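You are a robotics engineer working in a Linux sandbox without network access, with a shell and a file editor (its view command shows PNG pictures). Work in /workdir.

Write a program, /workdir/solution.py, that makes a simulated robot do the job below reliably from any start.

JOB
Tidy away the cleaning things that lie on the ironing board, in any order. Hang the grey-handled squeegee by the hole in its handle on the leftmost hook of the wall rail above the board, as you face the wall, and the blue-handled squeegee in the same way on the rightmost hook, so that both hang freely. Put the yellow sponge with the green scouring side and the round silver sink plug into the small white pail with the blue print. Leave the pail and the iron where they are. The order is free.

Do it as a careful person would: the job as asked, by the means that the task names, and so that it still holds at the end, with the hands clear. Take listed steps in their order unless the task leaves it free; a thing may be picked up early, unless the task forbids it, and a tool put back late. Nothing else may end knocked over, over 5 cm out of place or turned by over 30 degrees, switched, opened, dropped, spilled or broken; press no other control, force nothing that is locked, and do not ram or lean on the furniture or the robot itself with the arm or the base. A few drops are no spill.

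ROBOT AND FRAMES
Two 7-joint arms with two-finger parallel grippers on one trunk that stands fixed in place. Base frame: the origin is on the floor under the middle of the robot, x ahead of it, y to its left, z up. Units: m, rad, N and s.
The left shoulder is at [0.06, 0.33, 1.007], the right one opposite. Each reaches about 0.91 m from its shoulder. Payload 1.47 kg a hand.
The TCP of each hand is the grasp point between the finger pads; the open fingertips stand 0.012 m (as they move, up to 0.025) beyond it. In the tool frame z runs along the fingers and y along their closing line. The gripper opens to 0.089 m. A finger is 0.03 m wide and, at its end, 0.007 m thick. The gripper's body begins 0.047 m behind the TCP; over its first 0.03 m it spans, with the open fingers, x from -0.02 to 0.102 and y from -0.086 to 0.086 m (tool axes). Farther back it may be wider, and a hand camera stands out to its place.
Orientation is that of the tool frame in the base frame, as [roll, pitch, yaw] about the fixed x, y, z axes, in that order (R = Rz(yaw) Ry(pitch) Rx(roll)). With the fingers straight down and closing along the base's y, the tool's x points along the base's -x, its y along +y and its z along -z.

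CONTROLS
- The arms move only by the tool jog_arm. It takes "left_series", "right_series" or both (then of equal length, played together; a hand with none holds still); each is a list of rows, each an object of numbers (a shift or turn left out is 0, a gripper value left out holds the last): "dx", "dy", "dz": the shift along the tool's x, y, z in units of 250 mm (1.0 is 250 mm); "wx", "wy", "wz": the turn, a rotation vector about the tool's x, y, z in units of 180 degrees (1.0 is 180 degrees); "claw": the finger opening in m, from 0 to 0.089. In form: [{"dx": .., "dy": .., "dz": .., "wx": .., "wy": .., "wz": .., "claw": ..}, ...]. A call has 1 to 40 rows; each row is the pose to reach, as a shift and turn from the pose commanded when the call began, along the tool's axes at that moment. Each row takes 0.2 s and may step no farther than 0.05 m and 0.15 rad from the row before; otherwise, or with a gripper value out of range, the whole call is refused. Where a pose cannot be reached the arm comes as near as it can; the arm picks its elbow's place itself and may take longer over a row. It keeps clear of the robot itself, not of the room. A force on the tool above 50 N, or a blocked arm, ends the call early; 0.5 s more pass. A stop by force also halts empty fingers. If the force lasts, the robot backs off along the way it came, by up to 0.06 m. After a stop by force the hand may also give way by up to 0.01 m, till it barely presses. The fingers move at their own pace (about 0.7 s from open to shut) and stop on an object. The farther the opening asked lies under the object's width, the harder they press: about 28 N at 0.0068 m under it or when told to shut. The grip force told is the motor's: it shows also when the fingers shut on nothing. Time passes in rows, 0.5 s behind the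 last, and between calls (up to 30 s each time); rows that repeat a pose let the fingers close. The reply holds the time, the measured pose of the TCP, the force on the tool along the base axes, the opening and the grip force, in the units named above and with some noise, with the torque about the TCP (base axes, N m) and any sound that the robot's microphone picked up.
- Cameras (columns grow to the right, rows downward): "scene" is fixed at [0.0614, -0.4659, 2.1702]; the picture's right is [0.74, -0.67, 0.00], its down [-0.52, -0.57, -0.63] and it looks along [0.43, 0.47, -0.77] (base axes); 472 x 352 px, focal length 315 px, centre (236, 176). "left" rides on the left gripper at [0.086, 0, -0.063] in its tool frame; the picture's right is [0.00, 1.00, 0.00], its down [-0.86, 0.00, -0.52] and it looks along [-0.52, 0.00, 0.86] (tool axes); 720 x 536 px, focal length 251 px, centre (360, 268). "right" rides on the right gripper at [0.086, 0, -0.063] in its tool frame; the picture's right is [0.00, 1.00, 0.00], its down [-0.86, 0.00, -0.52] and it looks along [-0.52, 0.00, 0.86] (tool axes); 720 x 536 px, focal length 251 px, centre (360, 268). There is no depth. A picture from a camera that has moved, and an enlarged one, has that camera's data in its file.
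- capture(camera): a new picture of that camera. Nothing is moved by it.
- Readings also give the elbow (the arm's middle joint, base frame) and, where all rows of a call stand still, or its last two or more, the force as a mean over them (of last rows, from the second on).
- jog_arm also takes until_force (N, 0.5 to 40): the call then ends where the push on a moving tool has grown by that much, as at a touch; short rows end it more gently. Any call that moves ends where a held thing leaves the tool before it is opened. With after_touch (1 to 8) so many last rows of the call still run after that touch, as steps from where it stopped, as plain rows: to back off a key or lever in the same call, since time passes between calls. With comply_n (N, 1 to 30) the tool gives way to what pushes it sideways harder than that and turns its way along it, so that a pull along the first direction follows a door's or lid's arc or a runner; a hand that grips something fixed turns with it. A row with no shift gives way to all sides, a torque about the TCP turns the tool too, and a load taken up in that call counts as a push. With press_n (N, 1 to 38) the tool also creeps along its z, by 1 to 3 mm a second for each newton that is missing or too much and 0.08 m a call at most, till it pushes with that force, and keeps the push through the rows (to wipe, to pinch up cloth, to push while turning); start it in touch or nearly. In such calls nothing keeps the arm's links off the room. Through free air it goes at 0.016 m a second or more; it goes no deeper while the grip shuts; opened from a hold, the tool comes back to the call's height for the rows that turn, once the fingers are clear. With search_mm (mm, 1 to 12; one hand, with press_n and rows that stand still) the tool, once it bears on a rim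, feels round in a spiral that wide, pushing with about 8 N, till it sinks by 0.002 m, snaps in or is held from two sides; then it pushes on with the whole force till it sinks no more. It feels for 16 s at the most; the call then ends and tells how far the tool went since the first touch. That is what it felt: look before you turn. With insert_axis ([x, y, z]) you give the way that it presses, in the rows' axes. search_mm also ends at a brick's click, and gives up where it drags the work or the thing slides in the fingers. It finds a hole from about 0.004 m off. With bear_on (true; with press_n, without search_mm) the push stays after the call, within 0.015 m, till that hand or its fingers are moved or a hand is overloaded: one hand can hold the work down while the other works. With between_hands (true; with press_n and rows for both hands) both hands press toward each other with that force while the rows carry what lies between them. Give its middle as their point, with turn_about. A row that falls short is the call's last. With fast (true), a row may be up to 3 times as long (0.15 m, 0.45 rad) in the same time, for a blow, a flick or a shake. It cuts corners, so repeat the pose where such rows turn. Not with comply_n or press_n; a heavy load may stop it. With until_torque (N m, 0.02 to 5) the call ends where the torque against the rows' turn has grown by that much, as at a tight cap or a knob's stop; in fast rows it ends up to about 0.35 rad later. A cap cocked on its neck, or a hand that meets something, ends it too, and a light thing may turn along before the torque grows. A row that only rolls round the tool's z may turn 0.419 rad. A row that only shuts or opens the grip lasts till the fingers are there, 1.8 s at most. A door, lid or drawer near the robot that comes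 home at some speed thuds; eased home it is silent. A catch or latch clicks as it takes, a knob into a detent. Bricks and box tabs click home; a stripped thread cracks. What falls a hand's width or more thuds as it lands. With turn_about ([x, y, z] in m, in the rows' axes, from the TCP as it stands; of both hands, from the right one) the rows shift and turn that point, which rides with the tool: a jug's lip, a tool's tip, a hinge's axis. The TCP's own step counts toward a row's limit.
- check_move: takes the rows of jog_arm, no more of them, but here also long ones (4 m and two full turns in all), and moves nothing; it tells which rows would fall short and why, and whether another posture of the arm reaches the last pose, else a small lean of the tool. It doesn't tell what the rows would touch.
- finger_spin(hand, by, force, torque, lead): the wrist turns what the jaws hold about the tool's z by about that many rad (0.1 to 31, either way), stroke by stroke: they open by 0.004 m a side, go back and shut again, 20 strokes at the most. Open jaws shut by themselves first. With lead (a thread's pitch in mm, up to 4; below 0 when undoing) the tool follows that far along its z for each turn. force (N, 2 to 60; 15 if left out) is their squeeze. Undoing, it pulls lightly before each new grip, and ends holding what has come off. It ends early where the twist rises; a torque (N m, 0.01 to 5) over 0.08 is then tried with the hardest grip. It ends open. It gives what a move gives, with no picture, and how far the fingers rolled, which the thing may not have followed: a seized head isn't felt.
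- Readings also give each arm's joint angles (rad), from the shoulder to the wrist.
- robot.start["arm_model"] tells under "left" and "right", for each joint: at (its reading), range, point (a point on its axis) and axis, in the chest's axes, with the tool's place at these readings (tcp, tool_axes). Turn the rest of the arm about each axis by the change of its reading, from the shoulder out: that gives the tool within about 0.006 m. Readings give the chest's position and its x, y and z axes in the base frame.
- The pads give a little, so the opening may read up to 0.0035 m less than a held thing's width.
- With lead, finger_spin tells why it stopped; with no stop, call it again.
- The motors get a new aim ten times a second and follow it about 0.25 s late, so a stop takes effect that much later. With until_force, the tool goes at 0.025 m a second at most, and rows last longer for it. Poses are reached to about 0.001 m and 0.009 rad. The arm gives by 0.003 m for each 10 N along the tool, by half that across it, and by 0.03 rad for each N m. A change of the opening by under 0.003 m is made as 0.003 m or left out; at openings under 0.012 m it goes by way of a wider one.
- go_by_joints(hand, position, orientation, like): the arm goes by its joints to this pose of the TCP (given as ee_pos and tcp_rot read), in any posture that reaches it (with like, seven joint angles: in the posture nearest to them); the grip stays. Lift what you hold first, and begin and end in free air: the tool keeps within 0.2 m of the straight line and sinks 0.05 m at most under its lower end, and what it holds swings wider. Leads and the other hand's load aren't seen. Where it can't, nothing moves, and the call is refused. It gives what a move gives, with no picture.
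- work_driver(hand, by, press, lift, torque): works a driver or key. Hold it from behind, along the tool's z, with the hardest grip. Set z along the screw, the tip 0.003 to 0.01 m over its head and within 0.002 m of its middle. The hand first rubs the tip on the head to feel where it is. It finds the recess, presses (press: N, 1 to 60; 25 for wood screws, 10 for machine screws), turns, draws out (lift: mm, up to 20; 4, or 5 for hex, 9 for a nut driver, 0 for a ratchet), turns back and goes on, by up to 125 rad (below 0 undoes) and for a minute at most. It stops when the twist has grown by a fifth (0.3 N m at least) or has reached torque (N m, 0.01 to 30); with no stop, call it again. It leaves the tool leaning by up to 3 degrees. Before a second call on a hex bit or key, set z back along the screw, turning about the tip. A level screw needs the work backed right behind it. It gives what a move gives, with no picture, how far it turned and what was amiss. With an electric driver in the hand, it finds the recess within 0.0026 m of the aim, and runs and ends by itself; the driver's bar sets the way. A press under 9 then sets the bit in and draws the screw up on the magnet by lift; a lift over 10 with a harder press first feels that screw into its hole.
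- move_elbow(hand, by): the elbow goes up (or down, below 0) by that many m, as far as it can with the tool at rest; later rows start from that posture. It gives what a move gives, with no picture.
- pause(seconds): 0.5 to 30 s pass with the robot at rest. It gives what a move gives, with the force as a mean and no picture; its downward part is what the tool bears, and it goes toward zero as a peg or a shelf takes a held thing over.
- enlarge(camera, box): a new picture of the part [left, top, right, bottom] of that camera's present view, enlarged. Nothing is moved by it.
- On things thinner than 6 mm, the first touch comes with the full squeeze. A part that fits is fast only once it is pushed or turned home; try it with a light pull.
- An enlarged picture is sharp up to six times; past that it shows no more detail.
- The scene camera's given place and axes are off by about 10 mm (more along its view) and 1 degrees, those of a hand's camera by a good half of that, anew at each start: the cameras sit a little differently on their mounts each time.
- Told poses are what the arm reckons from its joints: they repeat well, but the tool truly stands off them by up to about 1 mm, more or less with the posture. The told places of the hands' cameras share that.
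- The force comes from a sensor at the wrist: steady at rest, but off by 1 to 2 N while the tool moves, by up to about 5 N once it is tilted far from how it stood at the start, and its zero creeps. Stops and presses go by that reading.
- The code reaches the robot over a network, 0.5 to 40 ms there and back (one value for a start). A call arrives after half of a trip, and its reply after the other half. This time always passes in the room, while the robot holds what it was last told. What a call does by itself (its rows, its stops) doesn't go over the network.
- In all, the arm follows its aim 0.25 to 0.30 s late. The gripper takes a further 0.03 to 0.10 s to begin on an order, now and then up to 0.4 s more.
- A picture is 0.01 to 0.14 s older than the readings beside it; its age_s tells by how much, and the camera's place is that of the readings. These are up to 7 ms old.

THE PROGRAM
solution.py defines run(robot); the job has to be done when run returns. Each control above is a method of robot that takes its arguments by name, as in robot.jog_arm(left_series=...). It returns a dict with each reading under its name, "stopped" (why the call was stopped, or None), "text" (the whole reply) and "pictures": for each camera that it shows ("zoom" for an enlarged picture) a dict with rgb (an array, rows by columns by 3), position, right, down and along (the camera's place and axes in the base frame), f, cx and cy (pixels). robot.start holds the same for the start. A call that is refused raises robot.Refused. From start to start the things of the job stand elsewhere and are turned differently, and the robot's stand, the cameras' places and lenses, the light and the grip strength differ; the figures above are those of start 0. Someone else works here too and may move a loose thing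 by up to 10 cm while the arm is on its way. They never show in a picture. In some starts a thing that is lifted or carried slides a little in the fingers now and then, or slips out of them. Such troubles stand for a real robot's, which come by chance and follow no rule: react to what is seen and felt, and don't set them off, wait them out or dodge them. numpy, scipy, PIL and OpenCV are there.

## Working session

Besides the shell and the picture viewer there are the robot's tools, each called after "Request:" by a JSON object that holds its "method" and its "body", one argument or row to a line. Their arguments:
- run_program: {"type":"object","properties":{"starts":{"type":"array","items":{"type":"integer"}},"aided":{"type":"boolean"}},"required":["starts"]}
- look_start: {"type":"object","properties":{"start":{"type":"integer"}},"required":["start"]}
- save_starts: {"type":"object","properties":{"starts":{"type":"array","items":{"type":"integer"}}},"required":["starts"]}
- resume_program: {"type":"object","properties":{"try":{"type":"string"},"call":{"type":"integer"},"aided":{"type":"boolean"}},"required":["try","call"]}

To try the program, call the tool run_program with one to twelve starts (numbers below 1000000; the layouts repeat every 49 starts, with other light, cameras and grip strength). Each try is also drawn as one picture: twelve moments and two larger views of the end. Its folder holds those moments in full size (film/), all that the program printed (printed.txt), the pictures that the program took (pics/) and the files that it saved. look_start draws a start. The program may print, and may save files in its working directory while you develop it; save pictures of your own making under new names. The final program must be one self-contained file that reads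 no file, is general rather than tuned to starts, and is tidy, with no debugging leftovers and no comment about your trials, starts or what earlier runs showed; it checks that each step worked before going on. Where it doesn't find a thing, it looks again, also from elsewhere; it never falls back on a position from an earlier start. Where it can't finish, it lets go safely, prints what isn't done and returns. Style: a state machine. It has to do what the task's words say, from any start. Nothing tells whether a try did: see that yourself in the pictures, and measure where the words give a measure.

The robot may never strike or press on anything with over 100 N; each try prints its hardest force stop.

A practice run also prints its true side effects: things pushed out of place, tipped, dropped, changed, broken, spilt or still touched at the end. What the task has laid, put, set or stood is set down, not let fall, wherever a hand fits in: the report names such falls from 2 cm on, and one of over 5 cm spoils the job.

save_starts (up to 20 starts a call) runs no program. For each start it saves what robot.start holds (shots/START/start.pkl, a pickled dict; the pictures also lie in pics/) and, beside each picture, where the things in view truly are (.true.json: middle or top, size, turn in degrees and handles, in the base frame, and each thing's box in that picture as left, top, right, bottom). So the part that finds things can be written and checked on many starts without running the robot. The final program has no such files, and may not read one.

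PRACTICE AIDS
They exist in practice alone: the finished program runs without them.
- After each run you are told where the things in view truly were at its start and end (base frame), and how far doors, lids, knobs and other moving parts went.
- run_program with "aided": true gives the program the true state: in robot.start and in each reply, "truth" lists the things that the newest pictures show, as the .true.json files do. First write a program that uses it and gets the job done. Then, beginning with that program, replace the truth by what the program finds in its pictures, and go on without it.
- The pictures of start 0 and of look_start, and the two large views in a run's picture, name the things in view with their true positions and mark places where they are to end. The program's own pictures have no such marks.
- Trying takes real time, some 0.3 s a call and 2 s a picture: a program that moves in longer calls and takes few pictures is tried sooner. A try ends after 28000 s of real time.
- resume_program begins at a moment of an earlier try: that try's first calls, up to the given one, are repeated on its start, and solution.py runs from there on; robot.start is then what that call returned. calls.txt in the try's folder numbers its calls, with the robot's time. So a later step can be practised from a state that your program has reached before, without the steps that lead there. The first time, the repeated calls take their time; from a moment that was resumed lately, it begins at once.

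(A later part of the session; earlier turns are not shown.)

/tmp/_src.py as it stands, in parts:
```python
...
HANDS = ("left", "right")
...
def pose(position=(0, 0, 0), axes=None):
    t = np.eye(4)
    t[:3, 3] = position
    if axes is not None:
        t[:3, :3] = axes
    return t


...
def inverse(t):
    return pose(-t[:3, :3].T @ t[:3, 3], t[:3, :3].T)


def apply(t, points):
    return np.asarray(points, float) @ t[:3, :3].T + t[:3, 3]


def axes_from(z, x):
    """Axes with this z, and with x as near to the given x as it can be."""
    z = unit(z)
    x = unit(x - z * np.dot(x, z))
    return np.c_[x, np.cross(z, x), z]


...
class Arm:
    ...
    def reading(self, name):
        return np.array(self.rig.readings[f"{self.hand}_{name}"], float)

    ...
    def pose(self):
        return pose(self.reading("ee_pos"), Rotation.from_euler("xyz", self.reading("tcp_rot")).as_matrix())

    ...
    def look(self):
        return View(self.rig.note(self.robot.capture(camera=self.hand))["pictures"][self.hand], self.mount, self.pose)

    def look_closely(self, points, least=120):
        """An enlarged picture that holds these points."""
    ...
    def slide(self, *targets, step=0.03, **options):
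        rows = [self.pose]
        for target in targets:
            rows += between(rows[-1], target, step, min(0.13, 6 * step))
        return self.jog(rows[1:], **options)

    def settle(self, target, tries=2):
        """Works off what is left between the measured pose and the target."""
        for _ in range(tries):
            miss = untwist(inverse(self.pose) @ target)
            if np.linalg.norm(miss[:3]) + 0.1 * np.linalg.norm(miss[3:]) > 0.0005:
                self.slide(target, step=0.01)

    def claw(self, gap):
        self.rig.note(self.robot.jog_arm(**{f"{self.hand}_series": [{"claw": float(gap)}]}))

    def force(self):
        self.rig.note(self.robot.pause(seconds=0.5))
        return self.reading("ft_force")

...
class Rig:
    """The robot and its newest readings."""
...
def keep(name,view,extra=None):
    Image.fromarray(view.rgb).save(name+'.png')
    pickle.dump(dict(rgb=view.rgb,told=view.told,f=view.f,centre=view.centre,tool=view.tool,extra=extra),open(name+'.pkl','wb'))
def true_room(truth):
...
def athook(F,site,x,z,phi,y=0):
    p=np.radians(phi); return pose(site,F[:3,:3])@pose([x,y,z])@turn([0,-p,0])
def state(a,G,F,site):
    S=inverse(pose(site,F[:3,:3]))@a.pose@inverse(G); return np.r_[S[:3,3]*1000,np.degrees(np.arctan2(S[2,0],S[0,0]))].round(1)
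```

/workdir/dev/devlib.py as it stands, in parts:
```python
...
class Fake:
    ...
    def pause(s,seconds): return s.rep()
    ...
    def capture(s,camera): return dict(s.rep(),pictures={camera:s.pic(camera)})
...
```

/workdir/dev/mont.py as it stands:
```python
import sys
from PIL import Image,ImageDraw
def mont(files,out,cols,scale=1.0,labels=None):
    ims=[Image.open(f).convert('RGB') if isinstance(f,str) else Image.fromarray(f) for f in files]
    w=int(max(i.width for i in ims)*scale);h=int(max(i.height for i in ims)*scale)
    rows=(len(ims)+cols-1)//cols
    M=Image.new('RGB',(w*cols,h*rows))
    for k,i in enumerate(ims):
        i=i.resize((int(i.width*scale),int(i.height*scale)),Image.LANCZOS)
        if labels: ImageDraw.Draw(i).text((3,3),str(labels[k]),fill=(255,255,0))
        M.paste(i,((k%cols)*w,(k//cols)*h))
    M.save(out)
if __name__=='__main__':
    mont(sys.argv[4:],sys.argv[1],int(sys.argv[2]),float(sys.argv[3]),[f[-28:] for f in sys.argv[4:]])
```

```bash
cd /workdir && cat parts/p6_motion.py dev/mk.sh dev/exp_common.py dev/e3_head.py dev/e2.py dev/devlib.py
```

```text
# ---------------------------------------------------------------- moving the arms

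class Arm:
    """One arm with its hand and camera."""

    def __init__(self, rig, hand):
        self.rig, self.robot, self.hand = rig, rig.robot, hand
        self.kin = Kinematics(rig.robot.start, hand)
        self.mount = np.zeros(6)
        self.load = np.zeros((0, 4))
        self.told_camera = inverse(self.pose) @ View(rig.robot.start["pictures"][hand]).told

    def reading(self, name):
        return np.array(self.rig.readings[f"{self.hand}_{name}"], float)

    @property
    def pose(self):
        return pose(self.reading("ee_pos"), Rotation.from_euler("xyz", self.reading("tcp_rot")).as_matrix())

    @property
    def q(self):
        return self.reading("joint angles")

    @property
    def gap(self):
        return float(self.reading("finger_gap"))

    @property
    def camera(self):
        """The camera's pose in the tool frame."""
        return self.told_camera @ twist(self.mount)

    @property
    def other(self):
        return self.rig.arms["left" if self.hand == "right" else "right"]

    def tool_balls(self, gap=None):
        return np.vstack([hand_balls(self.gap if gap is None else gap), self.load])

    def body(self):
        return Balls(self.kin.body(self.q, self.tool_balls()) + [0, 0, 0, 0.015])

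    # looking

    def look(self):
        return View(self.rig.note(self.robot.capture(camera=self.hand))["pictures"][self.hand], self.mount, self.pose)

    def look_closely(self, points, least=120):
        """An enlarged picture that holds these points."""
        whole = self.rig.robot.start["pictures"][self.hand]
        size = np.array(whole["rgb"].shape[1::-1])
        local = apply(inverse(self.pose @ self.camera), np.atleast_2d(points))
        pixels = [whole["cx"], whole["cy"]] + whole["f"] * local[:, :2] / np.maximum(local[:, 2:], 0.01)
        span = size * np.clip((np.ptp(pixels, axis=0) / size).max(), least / size[0], 1)
        corner = np.clip((pixels.min(0) + pixels.max(0) - span) / 2, 0, size - span)
        box = [int(round(v)) for v in np.r_[corner, corner + span]]
        return View(self.rig.note(self.robot.enlarge(camera=self.hand, box=box))["pictures"]["zoom"], self.mount,
                    self.pose)

    def viewpoint(self, eye, target, camera_side):
        """The tool pose that puts the camera at the eye, looking at the target, on that side of the hand."""
        lens = self.camera
        axes = axes_from(np.subtract(target, eye), np.asarray(camera_side, float)) @ axes_from(lens[:3, 2], X).T
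        return pose(eye - axes @ lens[:3, 3], axes)

    # straight moves

    def jog(self, targets, claw=None, **options):
        """One row for each pose; returns why the arm stopped early, or None."""
        for first in range(0, len(targets), 40):
            here = inverse(self.pose)
            rows = []
            for target in targets[first:first + 40]:
                six = untwist(here @ target) / [0.25, 0.25, 0.25, np.pi, np.pi, np.pi]
                rows.append(dict(zip(("dx", "dy", "dz", "wx", "wy", "wz"), map(float, six))))
                if claw is not None:
                    rows[-1]["claw"] = float(claw)
            stopped = self.rig.note(self.robot.jog_arm(**{f"{self.hand}_series": rows}, **options))["stopped"]
            if stopped:
                return stopped
        return None

    def slide(self, *targets, step=0.03, **options):
        rows = [self.pose]
        for target in targets:
            rows += between(rows[-1], target, step, min(0.13, 6 * step))
        return self.jog(rows[1:], **options)

    def settle(self, target, tries=2):
        """Works off what is left between the measured pose and the target."""
        for _ in range(tries):
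            miss = untwist(inverse(self.pose) @ target)
            if np.linalg.norm(miss[:3]) + 0.1 * np.linalg.norm(miss[3:]) > 0.0005:
                self.slide(target, step=0.01)

    def claw(self, gap):
        self.rig.note(self.robot.jog_arm(**{f"{self.hand}_series": [{"claw": float(gap)}]}))

    def force(self):
        self.rig.note(self.robot.pause(seconds=0.5))
        return self.reading("ft_force")

    # planning

    def postures(self, targets, seeds=24):
        """Postures for each of the target poses: the target's index and the joint angles."""
        targets = np.asarray(targets)
        index = np.repeat(np.arange(len(targets)), seeds)
        spread = np.tile(np.linspace(0, 1, seeds) ** 0.5, len(targets))[:, None]
        anywhere = self.rig.random.uniform(*(self.kin.limits * [[1], [0.7], [1], [0], [1], [0.7], [1]]).T, (len(index), 7))
        anywhere[:, 3] = 1.4
        q, reached = self.kin.solve(targets[index], self.q + spread * (anywhere - self.q), 28, 0.2)
        return index[reached], q[reached]

    def track(self, paths, q, tool_balls, obstacles):
        """Follows pose paths as straight moves do; gives the last postures, the least room and the least slack."""
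        room, slack = np.full(len(q), 1.0), np.full(len(q), 1.0)
        q = q.copy()
        for k in range(paths.shape[1]):
            live = np.flatnonzero((slack > 0) & (room > -0.03))
            if not len(live):
                break
            after, reached = self.kin.solve(paths[live, k], q[live], 8, 0.0)
            smooth = np.abs(after - q[live]).max(1) < 0.7
            slack[live] = np.minimum(slack[live], np.where(reached & smooth, self.kin.slack(after), -1))
            room[live] = np.minimum(room[live], self.kin.clearance(after, tool_balls, obstacles))
            q[live] = after
        return q, room, slack

    def distance(self, a, b):
        return np.linalg.norm((a - b) * JOINT_WEIGHTS, axis=-1)

    def route(self, goal, obstacles):
        """Postures that lead to the goal through free air, or None."""
        balls = self.tool_balls()
        ends = self.kin.clearance(np.array([self.q, goal]), balls, obstacles)

        def free(a, b):
            q = np.linspace(a, b, int(self.distance(a, b) / 0.06) + 2)
            needed = np.minimum(0.025, np.minimum(ends[0] + 0.04 * self.distance(q, self.q),
                                                  ends[1] + 0.04 * self.distance(q, goal)) - 0.003)
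            return all((self.kin.clearance(q[part], balls, obstacles) > needed[part]).all()
                       for part in (slice(None, None, 5), slice(None)))

        if free(self.q, goal):
            return [goal]
        for spread in (0.25, 0.5, 0.9):
            random = self.rig.random
            nodes = self.q + random.uniform(0, 1, (400, 1)) * (goal - self.q) + random.normal(0, spread, (400, 7))
            nodes = nodes[self.kin.slack(nodes) > 0.15]
            nodes = nodes[self.kin.clearance(nodes, balls, obstacles) > 0.03]
            nodes = nodes[np.argsort(self.distance(nodes, self.q) + self.distance(nodes, goal))][:80]
            outward, inward = [], []
            for node in nodes:
                start_free, goal_free = free(self.q, node), free(node, goal)
                if start_free and goal_free:
                    return [node, goal]
                outward += [node] * start_free
                inward += [node] * goal_free
            for a, b in itertools.product(outward[:10], inward[:10]):
                if free(a, b):
                    return [a, b, goal]
        return None

    def travel(self, route):
        for corner in route:
            begin = self.q
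            count = int(np.ceil(max(self.distance(begin, corner) / 0.8, 1e-6)))
            for q in np.linspace(begin, corner, count + 1)[1:]:
                target = self.kin.tool_pose(q)[0]
                try:
                    reply = self.robot.go_by_joints(
                        hand=self.hand, position=target[:3, 3].tolist(), like=q.tolist(),
                        orientation=Rotation.from_matrix(target[:3, :3]).as_euler("xyz").tolist())
                except self.robot.Refused:
                    return False
                if self.rig.note(reply)["stopped"]:
                    raise Trouble(f"the {self.hand} arm was stopped on its way: {reply['stopped']}")
        return True

    def options(self, paths, obstacles, tool_balls=None, costs=None, seeds=24):
        """Ways to follow one of these pose paths (of equal length), the best first: (cost, index, first posture)."""
        paths = np.asarray(paths)
        balls = self.tool_balls() if tool_balls is None else tool_balls
        index, q = self.postures(paths[:, 0], seeds)
        _, room, slack = self.track(paths[index], q, balls, obstacles)
        cost = (0.25 * self.distance(q, self.q) + 40 * np.maximum(0.03 - room, 0) + 3 * np.maximum(0.45 - slack, 0)
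                + (0 if costs is None else np.asarray(costs)[index]))
        return [(cost[k], index[k], q[k]) for k in np.argsort(cost) if room[k] > 0 and slack[k] > 0.12]

    def go(self, options, obstacles):
        """Goes to the first posture of the best option that has a free route; returns its index."""
        for _, index, q in options[:8]:
            route = self.route(q, obstacles)
            if route is not None and self.travel(route):
                return index
        raise Trouble(f"the {self.hand} arm finds no free way")


class Rig:
    """The robot and its newest readings."""

    def __init__(self, robot):
        self.robot = robot
        self.readings = dict(robot.start)
        self.random = np.random.default_rng(0)
        self.arms = {hand: Arm(self, hand) for hand in HANDS}

    def note(self, reply):
        self.readings.update(reply)
        return reply
#!/bin/bash
# experiment build: parts + dev helpers + given script
cd /workdir; cat parts/p1*.py parts/p2*.py parts/p3*.py $(ls parts/p4*.py parts/p5*.py 2>/dev/null) parts/p6*.py dev/exp_common.py $1 > solution.py

import pickle
from PIL import Image
np.set_printoptions(precision=4,suppress=True,linewidth=200)
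def keep(name,view,extra=None):
    Image.fromarray(view.rgb).save(name+'.png')
    pickle.dump(dict(rgb=view.rgb,told=view.told,f=view.f,centre=view.centre,tool=view.tool,extra=extra),open(name+'.pkl','wb'))
def true_room(truth):
    T={t['name']:t for t in truth}
    l=np.array(T['left laundry hook rail hook']['top']);r=np.array(T['right laundry hook rail hook']['top']);y=unit(l-r)
    F=pose(np.r_[l[:2],0],np.c_[np.cross(y,Z),y,Z])
    obs=[Box(F,[0.075,-3,0],[1,3,3]),Box(F,[-3,-2,0],[1,-1.08,3]),Box(F,[-0.25,0.33,1.32],[1,2,2.2]),Box(F,[-0.12,0.36,1.18],[1,2,1.4]),
         Box(np.eye(4),[-2,-2,0],[2,2,0.879]),Column(T['yogurt pail']['centre'],0.062,0.995)]
    if 'iron heat dial' in T: c=np.array(T['iron heat dial']['centre']); obs.append(Box(pose(c*[1,1,0],F[:3,:3]),[-0.16,-0.06,0],[0.13,0.06,1.015]))
    rail=Box(F,[-0.018,-0.56,1.55],[0.1,0.06,1.635])
    return F,obs,rail,l,r
def goto(arm,T,obs):
    o=arm.options(np.array(T).reshape(-1,1,4,4),obs+[arm.other.body()])
    if not o: print('no option'); return None
    return arm.go(o,obs+[arm.other.body()])
SQ_BALLS=np.vstack([chain([0,0,0],[-0.12,0,0],0.016,6),chain([-0.145,-0.11,0],[-0.145,0.11,0],0.022,8)])
def grip(alpha,d,clear=0.003):
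    a=np.radians(alpha); h=0.016*np.sin(a)+0.0245*np.cos(a)+clear-0.012
    return pose([-d,0,h],axes_from([np.sin(a),0,-np.cos(a)],Z+X))
def athook(F,site,x,z,phi,y=0):
    p=np.radians(phi); return pose(site,F[:3,:3])@pose([x,y,z])@turn([0,-p,0])
def state(a,G,F,site):
    S=inverse(pose(site,F[:3,:3]))@a.pose@inverse(G); return np.r_[S[:3,3]*1000,np.degrees(np.arctan2(S[2,0],S[0,0]))].round(1)
def setup(robot):
    st=pickle.load(open('/workdir/shots/39/start.pkl','rb')) if False else None
    rig=Rig(robot); F,obs,rail,lh,rh=true_room(robot.start['truth'])
    a=rig.arms['right']; o=a.other; a.mount=np.array([-5.8,1.1,7.0,-5.1,2.7,10.1])*1e-3; o.mount=np.array([0.3,-2.7,0.5,-3.7,14.4,-18.8])*1e-3
    G=np.array([[0.6224,-0.0021,0.7827,-0.0793],[0.0014,-1.,-0.0038,-0.0002],[0.7827,0.0035,-0.6224,0.0191],[0,0,0,1]]); G[:3,:3]=axes_from(G[:3,2],G[:3,0])
    G=pose([0,0.0012,0])@G
    return rig,a,o,F,rh+[0,-0.0006,0],G
def run(robot):
    rig=Rig(robot); F,obs,rail,lh,rh=true_room(robot.start['truth'])
    a=rig.arms['right']; o=a.other; a.mount=np.array([-5.8,1.1,7.0,-5.1,2.7,10.1])*1e-3; o.mount=np.array([0.3,-2.7,0.5,-3.7,14.4,-18.8])*1e-3
    u=heading(np.radians(-91)); S=pose([0.3134,-0.392,0.891],np.c_[u,np.cross(Z,u),Z]); G=grip(52,0.08)
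    a.claw(0.05)
    path=[pose([0,0,z])@S@G for z in(0.08,0.04,0.01)]
    a.go(a.options([path],obs+[o.body()]),obs+[o.body()])
    a.slide(pose([0,0,0.008])@S@G); a.settle(pose([0,0,0.008])@S@G); print(a.force()); a.slide(S@G,step=0.004)
    a.claw(0.0); print('gap',a.gap,a.force(),untwist(inverse(S@G)@a.pose))
    keep('held0',a.look()); keep('held0z',a.look_closely(apply(S,[[0.02,0,0],[-0.07,0,0]]))); G=inverse(S)@a.pose
    a.slide(pose([0,0,0.15])@a.pose); print('gap',a.gap,a.force())
    a.load=moved_balls(inverse(G),SQ_BALLS)
    keep('held1z',a.look_closely(apply(a.pose@inverse(G),[[0.02,0,0],[-0.07,0,0]])),G)
    path=[athook(F,rh,x,z,p)@G for x,z,p in((-0.07,0.04,20),(-0.04,0.04,20),(-0.018,0.04,15),(-0.015,0.02,15),(-0.012,0.01,25),(-0.012,0.005,35),(-0.012,0.0,47),(-0.01,0.0,60),(-0.005,0,72),(0,0,85))]
    op=a.options([path],obs+[o.body()]); print(len(op),op[:1])
    a.go(op,obs+[rail,o.body()])
    keep('pre',a.look()); keep('prez',a.look_closely(apply(a.pose@inverse(G),[[0.09,0,0],[-0.03,0,0]])))
    goto(o,[o.viewpoint(rh+[-0.13,0.26,-0.03],rh,s) for s in(Z,-Z,X,-X)],obs+[rail])
    keep('side',o.look_closely(rh+[-0.02,0,0.01],130))
    print(G,a.q)
import sys,glob,pickle,json,time,os
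sys.path.insert(0,'/workdir/dev')
from mont import mont
src=''.join(open(f).read() for f in sorted(glob.glob('/workdir/parts/p[1-9]*.py')))+open('/workdir/dev/exp_common.py').read()
open('/tmp/_src.py','w').write(src)
exec(compile(src,'/tmp/_src.py','exec'))
def loadv(path,mount=None):
    d=pickle.load(open(path,'rb')); t=d['told']
    v=View(dict(rgb=d['rgb'],position=t[:3,3],right=t[:3,0],along=t[:3,2],f=d['f'],cx=d['centre'][0],cy=d['centre'][1]),mount,d['tool']); v.extra=d['extra']; return v
def shot(s):
    d=pickle.load(open(f'/workdir/shots/{s}/start.pkl','rb')); t=json.load(open(f'/workdir/shots/{s}/pics/000_scene.true.json'))['things']
    return d,t
class Fake:
    class Refused(Exception): pass
    def __init__(s,start,truth=None):
        s.start=dict(start); s.start['truth']=truth; s.kin={h:Kinematics(start,h) for h in HANDS}; s.q={h:s.kin[h].rest.copy() for h in HANDS}; s.gap={h:0.089 for h in HANDS}; s.calls=0; s.travelled=0; s.log=[]
        s.cam={h:inverse(s.kin[h].tool)@View(start['pictures'][h]).told for h in HANDS}
    def rep(s):
        s.calls+=1; r=dict(stopped=None,pictures={},clock=0,truth=s.start['truth'])
        for h in HANDS:
            T=s.kin[h].tool_pose(s.q[h])[0]; r[h+'_ee_pos']=T[:3,3].tolist(); r[h+'_tcp_rot']=Rotation.from_matrix(T[:3,:3]).as_euler('xyz').tolist()
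            r[h+'_joint angles']=s.q[h].tolist(); r[h+'_finger_gap']=s.gap[h]; r[h+'_ft_force']=[0,0,0]; r[h+'_ft_torque']=[0,0,0]
        return r
    def jog_arm(s,left_series=None,right_series=None,**kw):
        for h,rows in(('left',left_series),('right',right_series)):
            if not rows: continue
            T0=s.kin[h].tool_pose(s.q[h])[0]
            for r in rows:
                T=T0@twist(np.array([r.get(k,0) for k in('dx','dy','dz','wx','wy','wz')])*[.25,.25,.25,np.pi,np.pi,np.pi])
                q,ok=s.kin[h].solve(T,s.q[h][None],15,0.0); s.q[h]=q[0]
                if not ok[0]: print('fake: row short',h)
                if 'claw' in r: s.gap[h]=max(r['claw'],0.027)
        return s.rep()
    def go_by_joints(s,hand,position,orientation,like):
        s.travelled+=np.linalg.norm((s.q[hand]-like)*JOINT_WEIGHTS); s.q[hand]=np.array(like); return s.rep()
    def pause(s,seconds): return s.rep()
    def pic(s,h):
        T=s.kin[h].tool_pose(s.q[h])[0]@s.cam[h]; return dict(s.start['pictures'][h],position=T[:3,3],right=T[:3,0],down=T[:3,1],along=T[:3,2])
    def capture(s,camera): return dict(s.rep(),pictures={camera:s.pic(camera)})
    def enlarge(s,camera,box): return dict(s.rep(),pictures={'zoom':s.pic(camera)})
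```

```bash
cd /workdir && cat dev/e3.py; ls -R runs/011_start39 | head -30; cat runs/011_start39/printed.txt; cat runs/010_start39/calls.txt | tail -20; cat runs/010_start39/printed.txt; ls runs/010_start39
```

```text
def setup(robot):
    st=pickle.load(open('/workdir/shots/39/start.pkl','rb')) if False else None
    rig=Rig(robot); F,obs,rail,lh,rh=true_room(robot.start['truth'])
    a=rig.arms['right']; o=a.other; a.mount=np.array([-5.8,1.1,7.0,-5.1,2.7,10.1])*1e-3; o.mount=np.array([0.3,-2.7,0.5,-3.7,14.4,-18.8])*1e-3
    G=np.array([[0.6224,-0.0021,0.7827,-0.0793],[0.0014,-1.,-0.0038,-0.0002],[0.7827,0.0035,-0.6224,0.0191],[0,0,0,1]]); G[:3,:3]=axes_from(G[:3,2],G[:3,0])
    G=pose([0,0.0012,0])@G
    return rig,a,o,F,rh+[0,-0.0006,0],G
def run(robot):
    print(list(robot.start), list(robot.start['pictures']))
runs/011_start39:
calls.txt
film
film.png
pics
printed.txt
solution.py

runs/011_start39/film:
00_0s.png
01_6s.png
02_6s.png
03_12s.png
04_12s.png
05_18s.png
06_18s.png
07_25s.png
08_25s.png
09_30s.png
10_30s.png
11_33s.png

runs/011_start39/pics:
033_zoom.json
033_zoom.png
['stopped', 'text', 'clock', 'left_ee_pos', 'left_tcp_rot', 'left_ft_force', 'left_ft_torque', 'left_finger_gap', 'left_finger_force', 'left_joint angles', 'left_elbow', 'right_ee_pos', 'right_tcp_rot', 'right_ft_force', 'right_ft_torque', 'right_finger_gap', 'right_finger_force', 'right_joint angles', 'right_elbow', 'chest position', 'chest axes', '5.53 times; it has an f, cx and cy of its own', 'truth', 'pictures', 'arm_model'] ['zoom']
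8 13.0 s pause
9 13.9 s jog_arm
10 15.1 s jog_arm
11 16.1 s pause
12 16.1 s capture
13 16.4 s enlarge
14 18.4 s jog_arm
15 19.5 s pause
16 19.5 s enlarge
17 21.4 s go_by_joints
18 22.8 s go_by_joints
19 24.6 s go_by_joints
20 24.6 s capture
21 24.9 s enlarge
22 26.8 s go_by_joints
23 28.3 s go_by_joints
24 29.7 s go_by_joints
25 31.2 s go_by_joints
26 32.6 s go_by_joints
27 32.6 s enlarge
[-0.8 -1.3  0.3]
gap 0.0297 [-0.6 -1.5  0.7] [ 0.0007  0.0002  0.0003 -0.0038 -0.0086 -0.0014]
gap 0.0297 [-0.9 -1.2 -1. ]
4 [(np.float64(0.7403975364839804), np.int64(0), array([ 0.1378, -0.4043,  0.0127,  1.1978, -0.1609,  1.1093,  0.1234]))]
[[ 0.6224 -0.0021  0.7827 -0.0793]
 [ 0.0014 -1.     -0.0038 -0.0002]
 [ 0.7827  0.0035 -0.6224  0.0191]
 [ 0.      0.      0.      1.    ]] [ 0.133 -0.401  0.017  1.192 -0.162  1.114  0.129]
calls.txt
film
film.png
held0.pkl
held0.png
held0z.pkl
held0z.png
held1z.pkl
held1z.png
pics
pre.pkl
pre.png
prez.pkl
prez.png
printed.txt
side.pkl
side.png
solution.py
```

View /workdir/runs/010_start39/side.png

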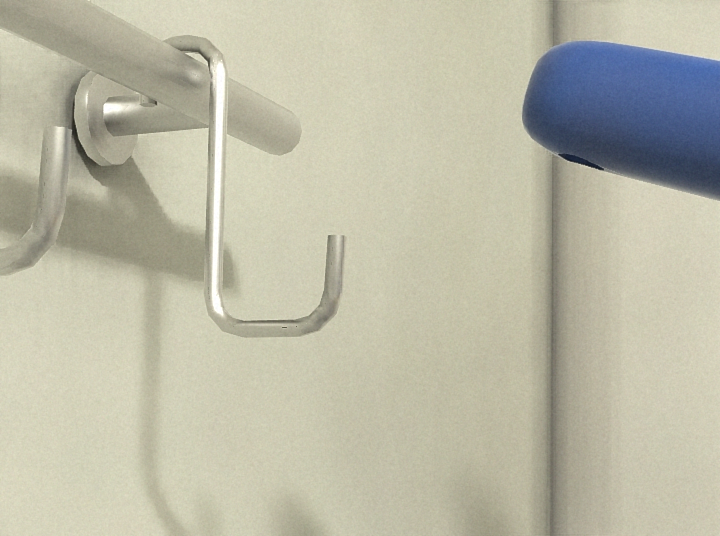

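View /workdir/runs/010_start39/prez.png

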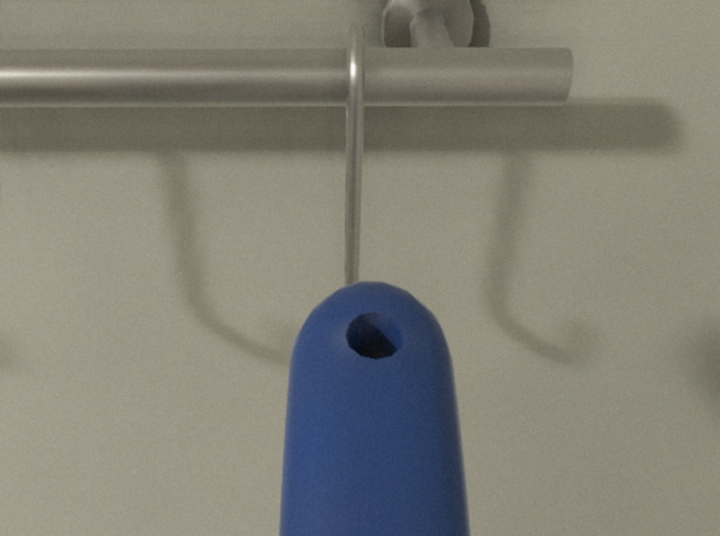

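View /workdir/start0/pics/000_scene.png

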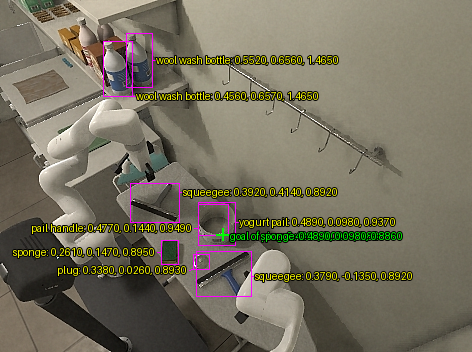

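```bash
cd /workdir && cat > dev/e3_head.py <<'EOF'
def patch(robot):
    for h in HANDS:
        if h not in robot.start['pictures']:
            robot.start['pictures'][h]=robot.capture(camera=h)['pictures'][h]
def setup(robot):
    patch(robot)
    rig=Rig(robot); F,obs,rail,lh,rh=true_room(robot.start['truth'])
    a=rig.arms['right']; o=a.other; a.mount=np.array([-5.8,1.1,7.0,-5.1,2.7,10.1])*1e-3; o.mount=np.array([0.3,-2.7,0.5,-3.7,14.4,-18.8])*1e-3
    G=np.array([[0.6224,-0.0021,0.7827,-0.0793],[0.0014,-1.,-0.0038,-0.0002],[0.7827,0.0035,-0.6224,0.0191],[0,0,0,1]]); G[:3,:3]=axes_from(G[:3,2],G[:3,0])
    G=pose([0,0.0012,0])@G
    return rig,a,o,F,rh+[0,-0.0006,0],G
EOF
cat dev/e3_head.py > dev/e3.py; cat >> dev/e3.py <<'EOF'
def run(robot):
    rig,a,o,F,site,G=setup(robot)
    def at(x,z,p,y=0): return athook(F,site,x*1e-3,z*1e-3,p,y*1e-3)@G
    a.slide(at(-40,40,15),at(-18.2,36,15),step=0.01); a.settle(at(-18.2,36,15))
    f0=a.force(); print(f0,state(a,G,F,site))
    keep('s0',o.look_closely(site+[-0.02,0,0.01],130))
    keep('h0',a.look_closely(apply(a.pose@inverse(G),[[0.03,0,0],[-0.03,0,0]])))
    k=0
    for x,z,p in ((-18.2,30,15),(-18.2,27,15),(-18,24,15),(-17.6,21,15),(-17.2,18,15),(-16.8,15,15),(-16.4,12,15),(-16,10,18),(-15.5,8,22),(-15,6,27),(-14.3,4,33),(-13.3,2,40),(-12,0,48),(-10,-2,57),(-7,-3.5,68),(-4,-4,78),(-1,-4,88)):
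        st=a.slide(at(x,z,p),step=0.004); f=a.force()-f0; k+=1
        print((x,z,p),state(a,G,F,site),(f@F[:3,:3]).round(1),a.reading('ft_torque'),a.gap,st)
        if k%3==0 or np.linalg.norm(f)>8: keep(f's{k}',o.look_closely(site+[-0.02,0,0.0],130))
        if np.linalg.norm(f)>8: break
    keep('h1',a.look_closely(apply(a.pose@inverse(G),[[0.03,0,0],[-0.03,0,0]])))
EOF
dev/mk.sh dev/e3.py
```

```text
(no output)
```

Request:
{"method": "resume_program", "body": {
  "try": "010_start39",
  "call": 27,
  "aided": true
}}

```text
start 39: the program ran to its end; ended at 61 s after 35 calls; force stops 0; side effects: squeegee is still touched; picture: runs/012_start39/film.png
truly, at the start (base frame, m): plug middle [0.26, -0.136, 0.893], turned -69.0 degrees; yogurt pail middle [0.415, -0.088, 0.937], turned 4.0 degrees; squeegee middle [0.407, 0.19, 0.892], turned -108.0 degrees; left laundry hook rail hook top [0.59, 0.2, 1.555], turned -90.0 degrees; squeegee middle [0.315, -0.313, 0.892], turned -1.0 degrees; right laundry hook rail hook top [0.59, -0.3, 1.555], turned -90.0 degrees; sponge middle [0.262, -0.022, 0.895], turned 89.0 degrees; iron heat dial middle [0.375, 0.468, 0.939], turned to 0.0 degrees (shut 0.0, open 270.0); pail handle middle [0.418, -0.135, 0.949], turned to -0.0 degrees (shut 0.0, open 200.0); iron middle [0.36, 0.468, 0.936], turned 0.0 degrees; wool wash bottle middle [0.406, 0.657, 1.465], turned -117.0 degrees; wool wash bottle middle [0.502, 0.656, 1.465], turned -98.0 degrees
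truly, at the end (base frame, m): plug middle [0.26, -0.136, 0.893], turned -69.0 degrees; yogurt pail middle [0.415, -0.088, 0.937], turned 3.0 degrees; squeegee middle [0.407, 0.19, 0.892], turned -108.0 degrees; left laundry hook rail hook top [0.59, 0.2, 1.555], turned -90.0 degrees; squeegee middle [0.511, -0.299, 1.517], turned 90.0 degrees; right laundry hook rail hook top [0.59, -0.3, 1.555], turned -90.0 degrees; sponge middle [0.262, -0.022, 0.895], turned 89.0 degrees
truly, parts that move: iron heat dial turns from 0 (shut) to 270 (open) degrees: 0 at the start, 0 to 0 on the way, 0 at the end; pail handle turns from 0 (shut) to 200 (open) degrees: -0 at the start, -0 to -0 on the way, -0 at the end
[ 0.7  0.6 -1.1] [-18.    0.   36.   14.7]
(-18.2, 30, 15) [-18.4  -0.2  29.5  14.9] [0.1 0.1 0.1] [-0.03  0.04 -0.09] 0.0297 None
(-18.2, 27, 15) [-18.2   0.8  27.5  15.2] [0.3 0.1 0.3] [-0.04  0.08 -0.09] 0.0297 None
(-18, 24, 15) [-18.1  -0.3  24.4  15.2] [0.  0.1 0.1] [-0.03  0.05 -0.09] 0.0297 None
(-17.6, 21, 15) [-17.1   0.2  19.9  14.6] [0.2 0.2 0. ] [-0.04  0.05 -0.11] 0.0297 None
(-17.2, 18, 15) [-17.2  -0.4  18.6  15.3] [ 0.2  0.1 -0.1] [-0.02  0.03 -0.1 ] 0.0297 None
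(-16.8, 15, 15) [-17.   -0.5  14.7  14.7] [ 0.   0.  -0.3] [-0.02  0.   -0.08] 0.0297 None
(-16.4, 12, 15) [-16.5   0.3  11.6  15. ] [1.2 0.  0.4] [-0.02  0.02 -0.06] 0.0297 None
(-16, 10, 18) [-15.7   0.7  10.3  17.9] [ 1.2 -0.1  0.7] [-0.02  0.02 -0.07] 0.0297 None
(-15.5, 8, 22) [-14.8  -0.8   6.9  21.9] [2.9 0.  1. ] [-0.02  0.05 -0.11] 0.0297 None
(-15, 6, 27) [-13.7  -0.4   6.   27.3] [ 6.2 -0.1  2.4] [-0.01  0.03 -0.11] 0.0297 None
(-14.3, 4, 33) [-12.8  -0.2   4.9  33.2] [10.2 -0.2  5.3] [ 0.01 -0.11 -0.1 ] 0.0297 None
```

```bash
cd /workdir/runs/012_start39 && ls && python3 ../../dev/mont.py /workdir/view/a.png 3 0.65 s0.png s6.png s9.png s11.png h0.png h1.png
```

```text
calls.txt
film
film.png
h0.pkl
h0.png
h1.pkl
h1.png
pics
printed.txt
s0.pkl
s0.png
s11.pkl
s11.png
s3.pkl
s3.png
s6.pkl
s6.png
s9.pkl
s9.png
solution.py
```

View /workdir/view/a.png

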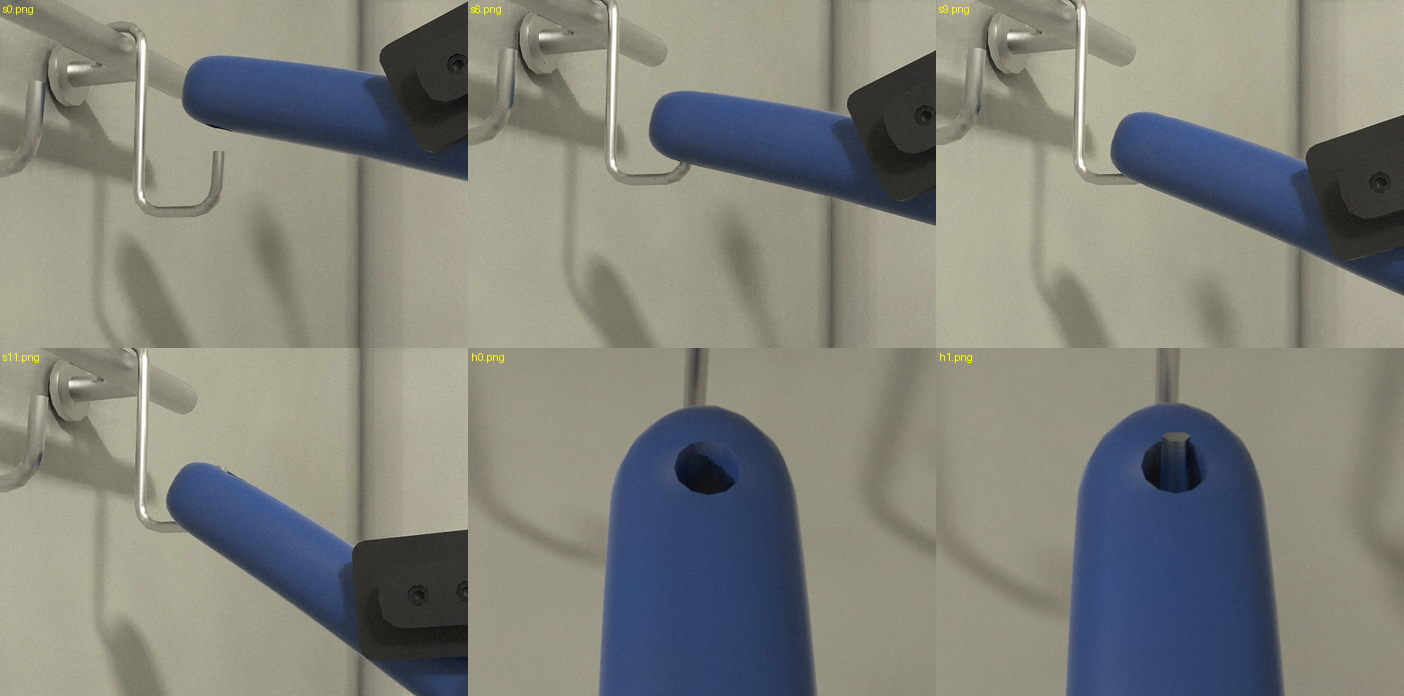

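```bash
cd /workdir && cat dev/e3_head.py > dev/e3.py; cat >> dev/e3.py <<'EOF'
def run(robot):
    rig,a,o,F,site,G=setup(robot)
    def at(x,z,p,y=0): return athook(F,site,x*1e-3,z*1e-3,p,y*1e-3)@G
    a.slide(at(-40,40,15),at(-18.2,36,15),step=0.01); a.settle(at(-18.2,36,15))
    f0=a.force(); t0=a.reading('ft_torque'); print(f0,t0,state(a,G,F,site))
    a.slide(at(-17.6,21,15),at(-15.5,12,15),step=0.003)
    c=np.array([-15.5,0,12.]); k=0
    for p in (20,25,30,35,40,45,50,55,60,65,70,75,80,85):
        u=np.array([np.cos(np.radians(p)),0,np.sin(np.radians(p))]); n=np.array([-u[2],0,u[0]])
        c=c-n*1.5
        for it in range(3):
            st=a.slide(at(c[0],c[2],p,c[1]),step=0.004); f=(a.force()-f0)@F[:3,:3]
            S=a.pose@inverse(G); tq=(a.reading('ft_torque')-t0-np.cross(S[:3,3]-a.pose[:3,3],F[:3,:3]@f))@F[:3,:3]
            print(p,c.round(1),state(a,G,F,site),'f_u,f_y,f_n',np.array([f@u,f[1],f@n]).round(1),'couple',tq.round(2),a.gap,st)
            if np.linalg.norm(f)<2: break
            c=c+np.clip(f*0.2,-2,2)
        k+=1
        if p%15==0 or np.linalg.norm(f)>15: keep(f's{p}',o.look_closely(site+[-0.02,0,-0.01],130)); keep(f'h{p}',a.look_closely(apply(a.pose@inverse(G),[[0.03,0,0],[-0.03,0,0]])))
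        if np.linalg.norm(f)>15 or abs(tq[1])>0.5: break
EOF
dev/mk.sh dev/e3.py
```

```text
(no output)
```

Request:
{"method": "resume_program", "body": {
  "try": "010_start39",
  "call": 27,
  "aided": true
}}

```text
start 39: the program ran to its end; ended at 79 s after 47 calls; force stops 0; side effects: squeegee is still touched; picture: runs/013_start39/film.png
truly, at the start (base frame, m): plug middle [0.26, -0.136, 0.893], turned -69.0 degrees; yogurt pail middle [0.415, -0.088, 0.937], turned 4.0 degrees; squeegee middle [0.407, 0.19, 0.892], turned -108.0 degrees; left laundry hook rail hook top [0.59, 0.2, 1.555], turned -90.0 degrees; squeegee middle [0.315, -0.313, 0.892], turned -1.0 degrees; right laundry hook rail hook top [0.59, -0.3, 1.555], turned -90.0 degrees; sponge middle [0.262, -0.022, 0.895], turned 89.0 degrees; iron heat dial middle [0.375, 0.468, 0.939], turned to 0.0 degrees (shut 0.0, open 270.0); pail handle middle [0.418, -0.135, 0.949], turned to -0.0 degrees (shut 0.0, open 200.0); iron middle [0.36, 0.468, 0.936], turned 0.0 degrees; wool wash bottle middle [0.406, 0.657, 1.465], turned -117.0 degrees; wool wash bottle middle [0.502, 0.656, 1.465], turned -98.0 degrees
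truly, at the end (base frame, m): yogurt pail middle [0.415, -0.088, 0.937], turned 3.0 degrees; squeegee middle [0.407, 0.19, 0.892], turned -108.0 degrees; left laundry hook rail hook top [0.59, 0.2, 1.555], turned -90.0 degrees; squeegee middle [0.581, -0.299, 1.475], turned 90.0 degrees; right laundry hook rail hook top [0.59, -0.3, 1.555], turned -90.0 degrees; sponge middle [0.262, -0.022, 0.895], turned 89.0 degrees
truly, parts that move: iron heat dial turns from 0 (shut) to 270 (open) degrees: 0 at the start, 0 to 0 on the way, 0 at the end; pail handle turns from 0 (shut) to 200 (open) degrees: -0 at the start, -0 to -0 on the way, -0 at the end
[ 0.6  0.6 -1.2] [-0.02  0.01 -0.07] [-18.2  -0.2  35.3  14.8]
20 [-15.    0.   10.6] [-14.5  -0.5  10.   19.8] f_u,f_y,f_n [0.4 0.3 0.1] couple [-0.02  0.05 -0.07] 0.0297 None
25 [-14.4   0.    9.2] [-14.3   0.    8.4  24.9] f_u,f_y,f_n [0.2 0.3 0.2] couple [-0.    0.05 -0.07] 0.0297 None
30 [-13.6   0.    7.9] [-13.5   0.6   8.7  30.3] f_u,f_y,f_n [0.3 0.1 0.1] couple [ 0.02  0.04 -0.04] 0.0297 None
35 [-12.7   0.    6.7] [-13.1  -0.7   5.9  34.7] f_u,f_y,f_n [ 0.8 -0.1 -0.3] couple [ 0.03  0.02 -0.03] 0.0297 None
40 [-11.8   0.    5.6] [-12.1   0.4   5.7  39.9] f_u,f_y,f_n [-0.7 -0.3  0.1] couple [ 0.04  0.07 -0.03] 0.0297 None
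45 [-10.7   0.    4.5] [-11.4   0.3   4.3  45.3] f_u,f_y,f_n [-2.9  0.   1.1] couple [ 0.06  0.07 -0.02] 0.0297 None
45 [-11.3   0.    4.2] [-11.4   0.1   4.4  45. ] f_u,f_y,f_n [-4.8  0.   1.3] couple [0.05 0.04 0.03] 0.0297 None
45 [-12.1   0.    3.7] [-11.3  -0.2   4.3  45. ] f_u,f_y,f_n [-0.8  0.8  1.2] couple [ 0.04  0.07 -0.01] 0.0297 None
50 [-11.    0.    2.8] [-10.7  -0.    2.9  49.7] f_u,f_y,f_n [ 1.6 -0.3  0.9] couple [0.04 0.03 0.03] 0.0297 None
55 [-9.8  0.   1.9] [-9.2 -0.7  1.5 54.9] f_u,f_y,f_n [ 0.9 -0.2  0.5] couple [ 0.05  0.06 -0.02] 0.0297 None
60 [-8.5  0.   1.2] [-9.1 -0.6  0.8 60.4] f_u,f_y,f_n [0.5 0.  0.3] couple [ 0.08  0.09 -0.01] 0.0297 None
65 [-7.1  0.   0.5] [-7.3  0.7  0.7 65. ] f_u,f_y,f_n [ 0.6 -0.2  0.3] couple [0.05 0.08 0.03] 0.0297 None
70 [-5.7  0.   0. ] [-5.3 -0.2 -0.  69.8] f_u,f_y,f_n [ 0.8 -0.2  0.3] couple [0.05 0.1  0.04] 0.0297 None
75 [-4.2  0.  -0.4] [-4.1 -0.1 -0.5 75.1] f_u,f_y,f_n [ 0.7 -0.2  0.5] couple [0.05 0.12 0.04] 0.0297 None
80 [-2.8  0.  -0.6] [-2.4  0.  -0.3 79.7] f_u,f_y,f_n [ 0.8 -0.4  0.3] couple [0.03 0.1  0.06] 0.0297 None
85 [-1.3  0.  -0.8] [-1.3 -0.1 -0.6 85.1] f_u,f_y,f_n [ 1.1 -0.3  0.5] couple [0.05 0.15 0.06] 0.0297 None
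```

```bash
cd /workdir/runs/013_start39 && tail -3 calls.txt && python3 ../../dev/mont.py /workdir/view/a.png 4 0.5 s30.png s45.png s60.png s75.png h30.png h45.png h60.png h75.png
cd /workdir && cat dev/e3_head.py > dev/e3.py; cat >> dev/e3.py <<'EOF'
def run(robot):
    rig,a,o,F,site,G=setup(robot)
    def tr(r): return [(t['name'],t['centre']) for t in r.get('truth',[]) if t['name']=='squeegee']
    print(a.force(),a.q)
    keep('r0',o.look_closely(site+[-0.02,0,-0.06],330))
    a.claw(0.05); print(a.force(),a.gap)
    keep('r1',o.look_closely(site+[-0.02,0,-0.06],330)); print(tr(rig.readings))
    a.slide(pose(-0.06*F[:3,0])@a.pose,step=0.015); print(a.force())
    keep('r2',o.look_closely(site+[-0.02,0,-0.06],330)); print(tr(rig.readings))
    keep('r2h',a.look())
    robot.pause(seconds=5)
    keep('r3',o.look_closely(site+[-0.02,0,-0.06],330)); print(tr(rig.readings))
    keep('r4',o.look_closely(site+[0,0,0],130))
    print(rig.readings['truth'])
EOF
dev/mk.sh dev/e3.py
```

```text
72 76.5 s pause
73 78.0 s jog_arm
74 79.0 s pause
```

View /workdir/view/a.png

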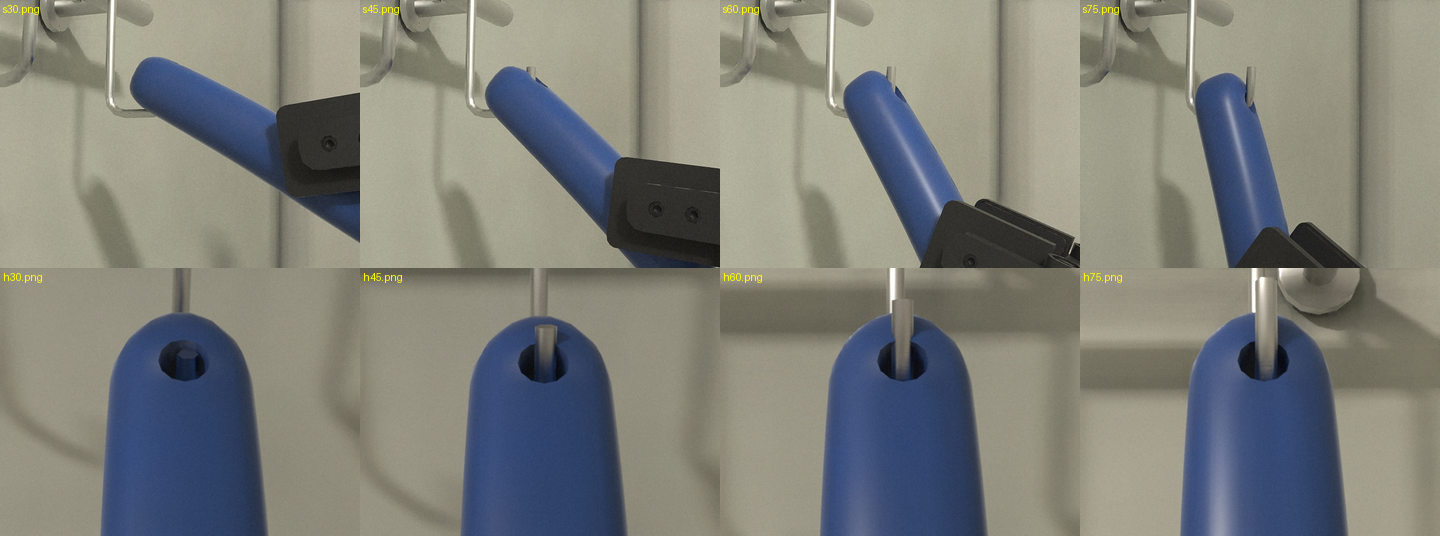

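Request:
{"method": "resume_program", "body": {
  "try": "013_start39",
  "call": 74,
  "aided": true
}}

```text
start 39: the program ran to its end; ended at 92 s after 14 calls; force stops 0; side effects: none; picture: runs/014_start39/film.png
truly, at the start (base frame, m): plug middle [0.26, -0.136, 0.893], turned -69.0 degrees; yogurt pail middle [0.415, -0.088, 0.937], turned 4.0 degrees; squeegee middle [0.407, 0.19, 0.892], turned -108.0 degrees; left laundry hook rail hook top [0.59, 0.2, 1.555], turned -90.0 degrees; squeegee middle [0.315, -0.313, 0.892], turned -1.0 degrees; right laundry hook rail hook top [0.59, -0.3, 1.555], turned -90.0 degrees; sponge middle [0.262, -0.022, 0.895], turned 89.0 degrees; iron heat dial middle [0.375, 0.468, 0.939], turned to 0.0 degrees (shut 0.0, open 270.0); pail handle middle [0.418, -0.135, 0.949], turned to -0.0 degrees (shut 0.0, open 200.0); iron middle [0.36, 0.468, 0.936], turned 0.0 degrees; wool wash bottle middle [0.406, 0.657, 1.465], turned -117.0 degrees; wool wash bottle middle [0.502, 0.656, 1.465], turned -98.0 degrees
truly, at the end (base frame, m): plug middle [0.26, -0.136, 0.893], turned -69.0 degrees; yogurt pail middle [0.415, -0.088, 0.937], turned 3.0 degrees; squeegee middle [0.407, 0.19, 0.892], turned -108.0 degrees; left laundry hook rail hook top [0.59, 0.2, 1.555], turned -90.0 degrees; squeegee middle [0.585, -0.3, 1.472], turned 90.0 degrees; right laundry hook rail hook top [0.59, -0.3, 1.555], turned -90.0 degrees; sponge middle [0.262, -0.022, 0.895], turned 89.0 degrees
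truly, parts that move: iron heat dial turns from 0 (shut) to 270 (open) degrees: 0 at the start, 0 to 0 on the way, 0 at the end; pail handle turns from 0 (shut) to 200 (open) degrees: -0 at the start, -0 to -0 on the way, -0 at the end
[0.2 0.4 0. ] [-0.6   -0.04   0.679  1.984  0.08  -1.197 -0.068]
[0.2 0.4 1.1] 0.0501
[('squeegee', [0.407, 0.19, 0.892]), ('squeegee', [0.585, -0.3, 1.472])]
[0.1 0.  0.8]
[('squeegee', [0.407, 0.19, 0.892]), ('squeegee', [0.585, -0.3, 1.472])]
[('squeegee', [0.407, 0.19, 0.892]), ('squeegee', [0.585, -0.3, 1.472])]
[{'name': 'yogurt pail', 'centre': [0.415, -0.088, 0.937], 'size': [0.162, 0.162, 0.115], 'yaw': 3.0, 'tilt': 0, 'foot_top_z': [0.879, 0.994]}, {'name': 'squeegee', 'centre': [0.407, 0.19, 0.892], 'size': [0.25, 0.18, 0.025], 'yaw': -108.0, 'tilt': 0, 'foot_top_z': [0.879, 0.904], 'handles': [[0.375, 0.2, 0.891]]}, {'name': 'left laundry hook rail hook', 'top': [0.59, 0.2, 1.555], 'size': [0.008, 0.015], 'yaw': -90.0}, {'name': 'squeegee', 'centre': [0.585, -0.3, 1.472], 'size': [0.25, 0.18, 0.025], 'yaw': 90.0, 'tilt': 89, 'foot_top_z': [1.381, 1.563], 'handles': [[0.586, -0.299, 1.505]]}, {'name': 'right laundry hook rail hook', 'top': [0.59, -0.3, 1.555], 'size': [0.008, 0.015], 'yaw': -90.0}, {'name': 'sponge', 'centre': [0.262, -0.022, 0.895], 'size': [0.095, 0.065, 0.032], 'yaw': 89.0, 'tilt': 0, 'foot_top_z': [0.879, 0.911]}]
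```

```bash
cd /workdir/runs/014_start39 && python3 ../../dev/mont.py /workdir/view/a.png 3 0.65 r0.png r1.png r2.png r2h.png r3.png r4.png
```

```text
(no output)
```

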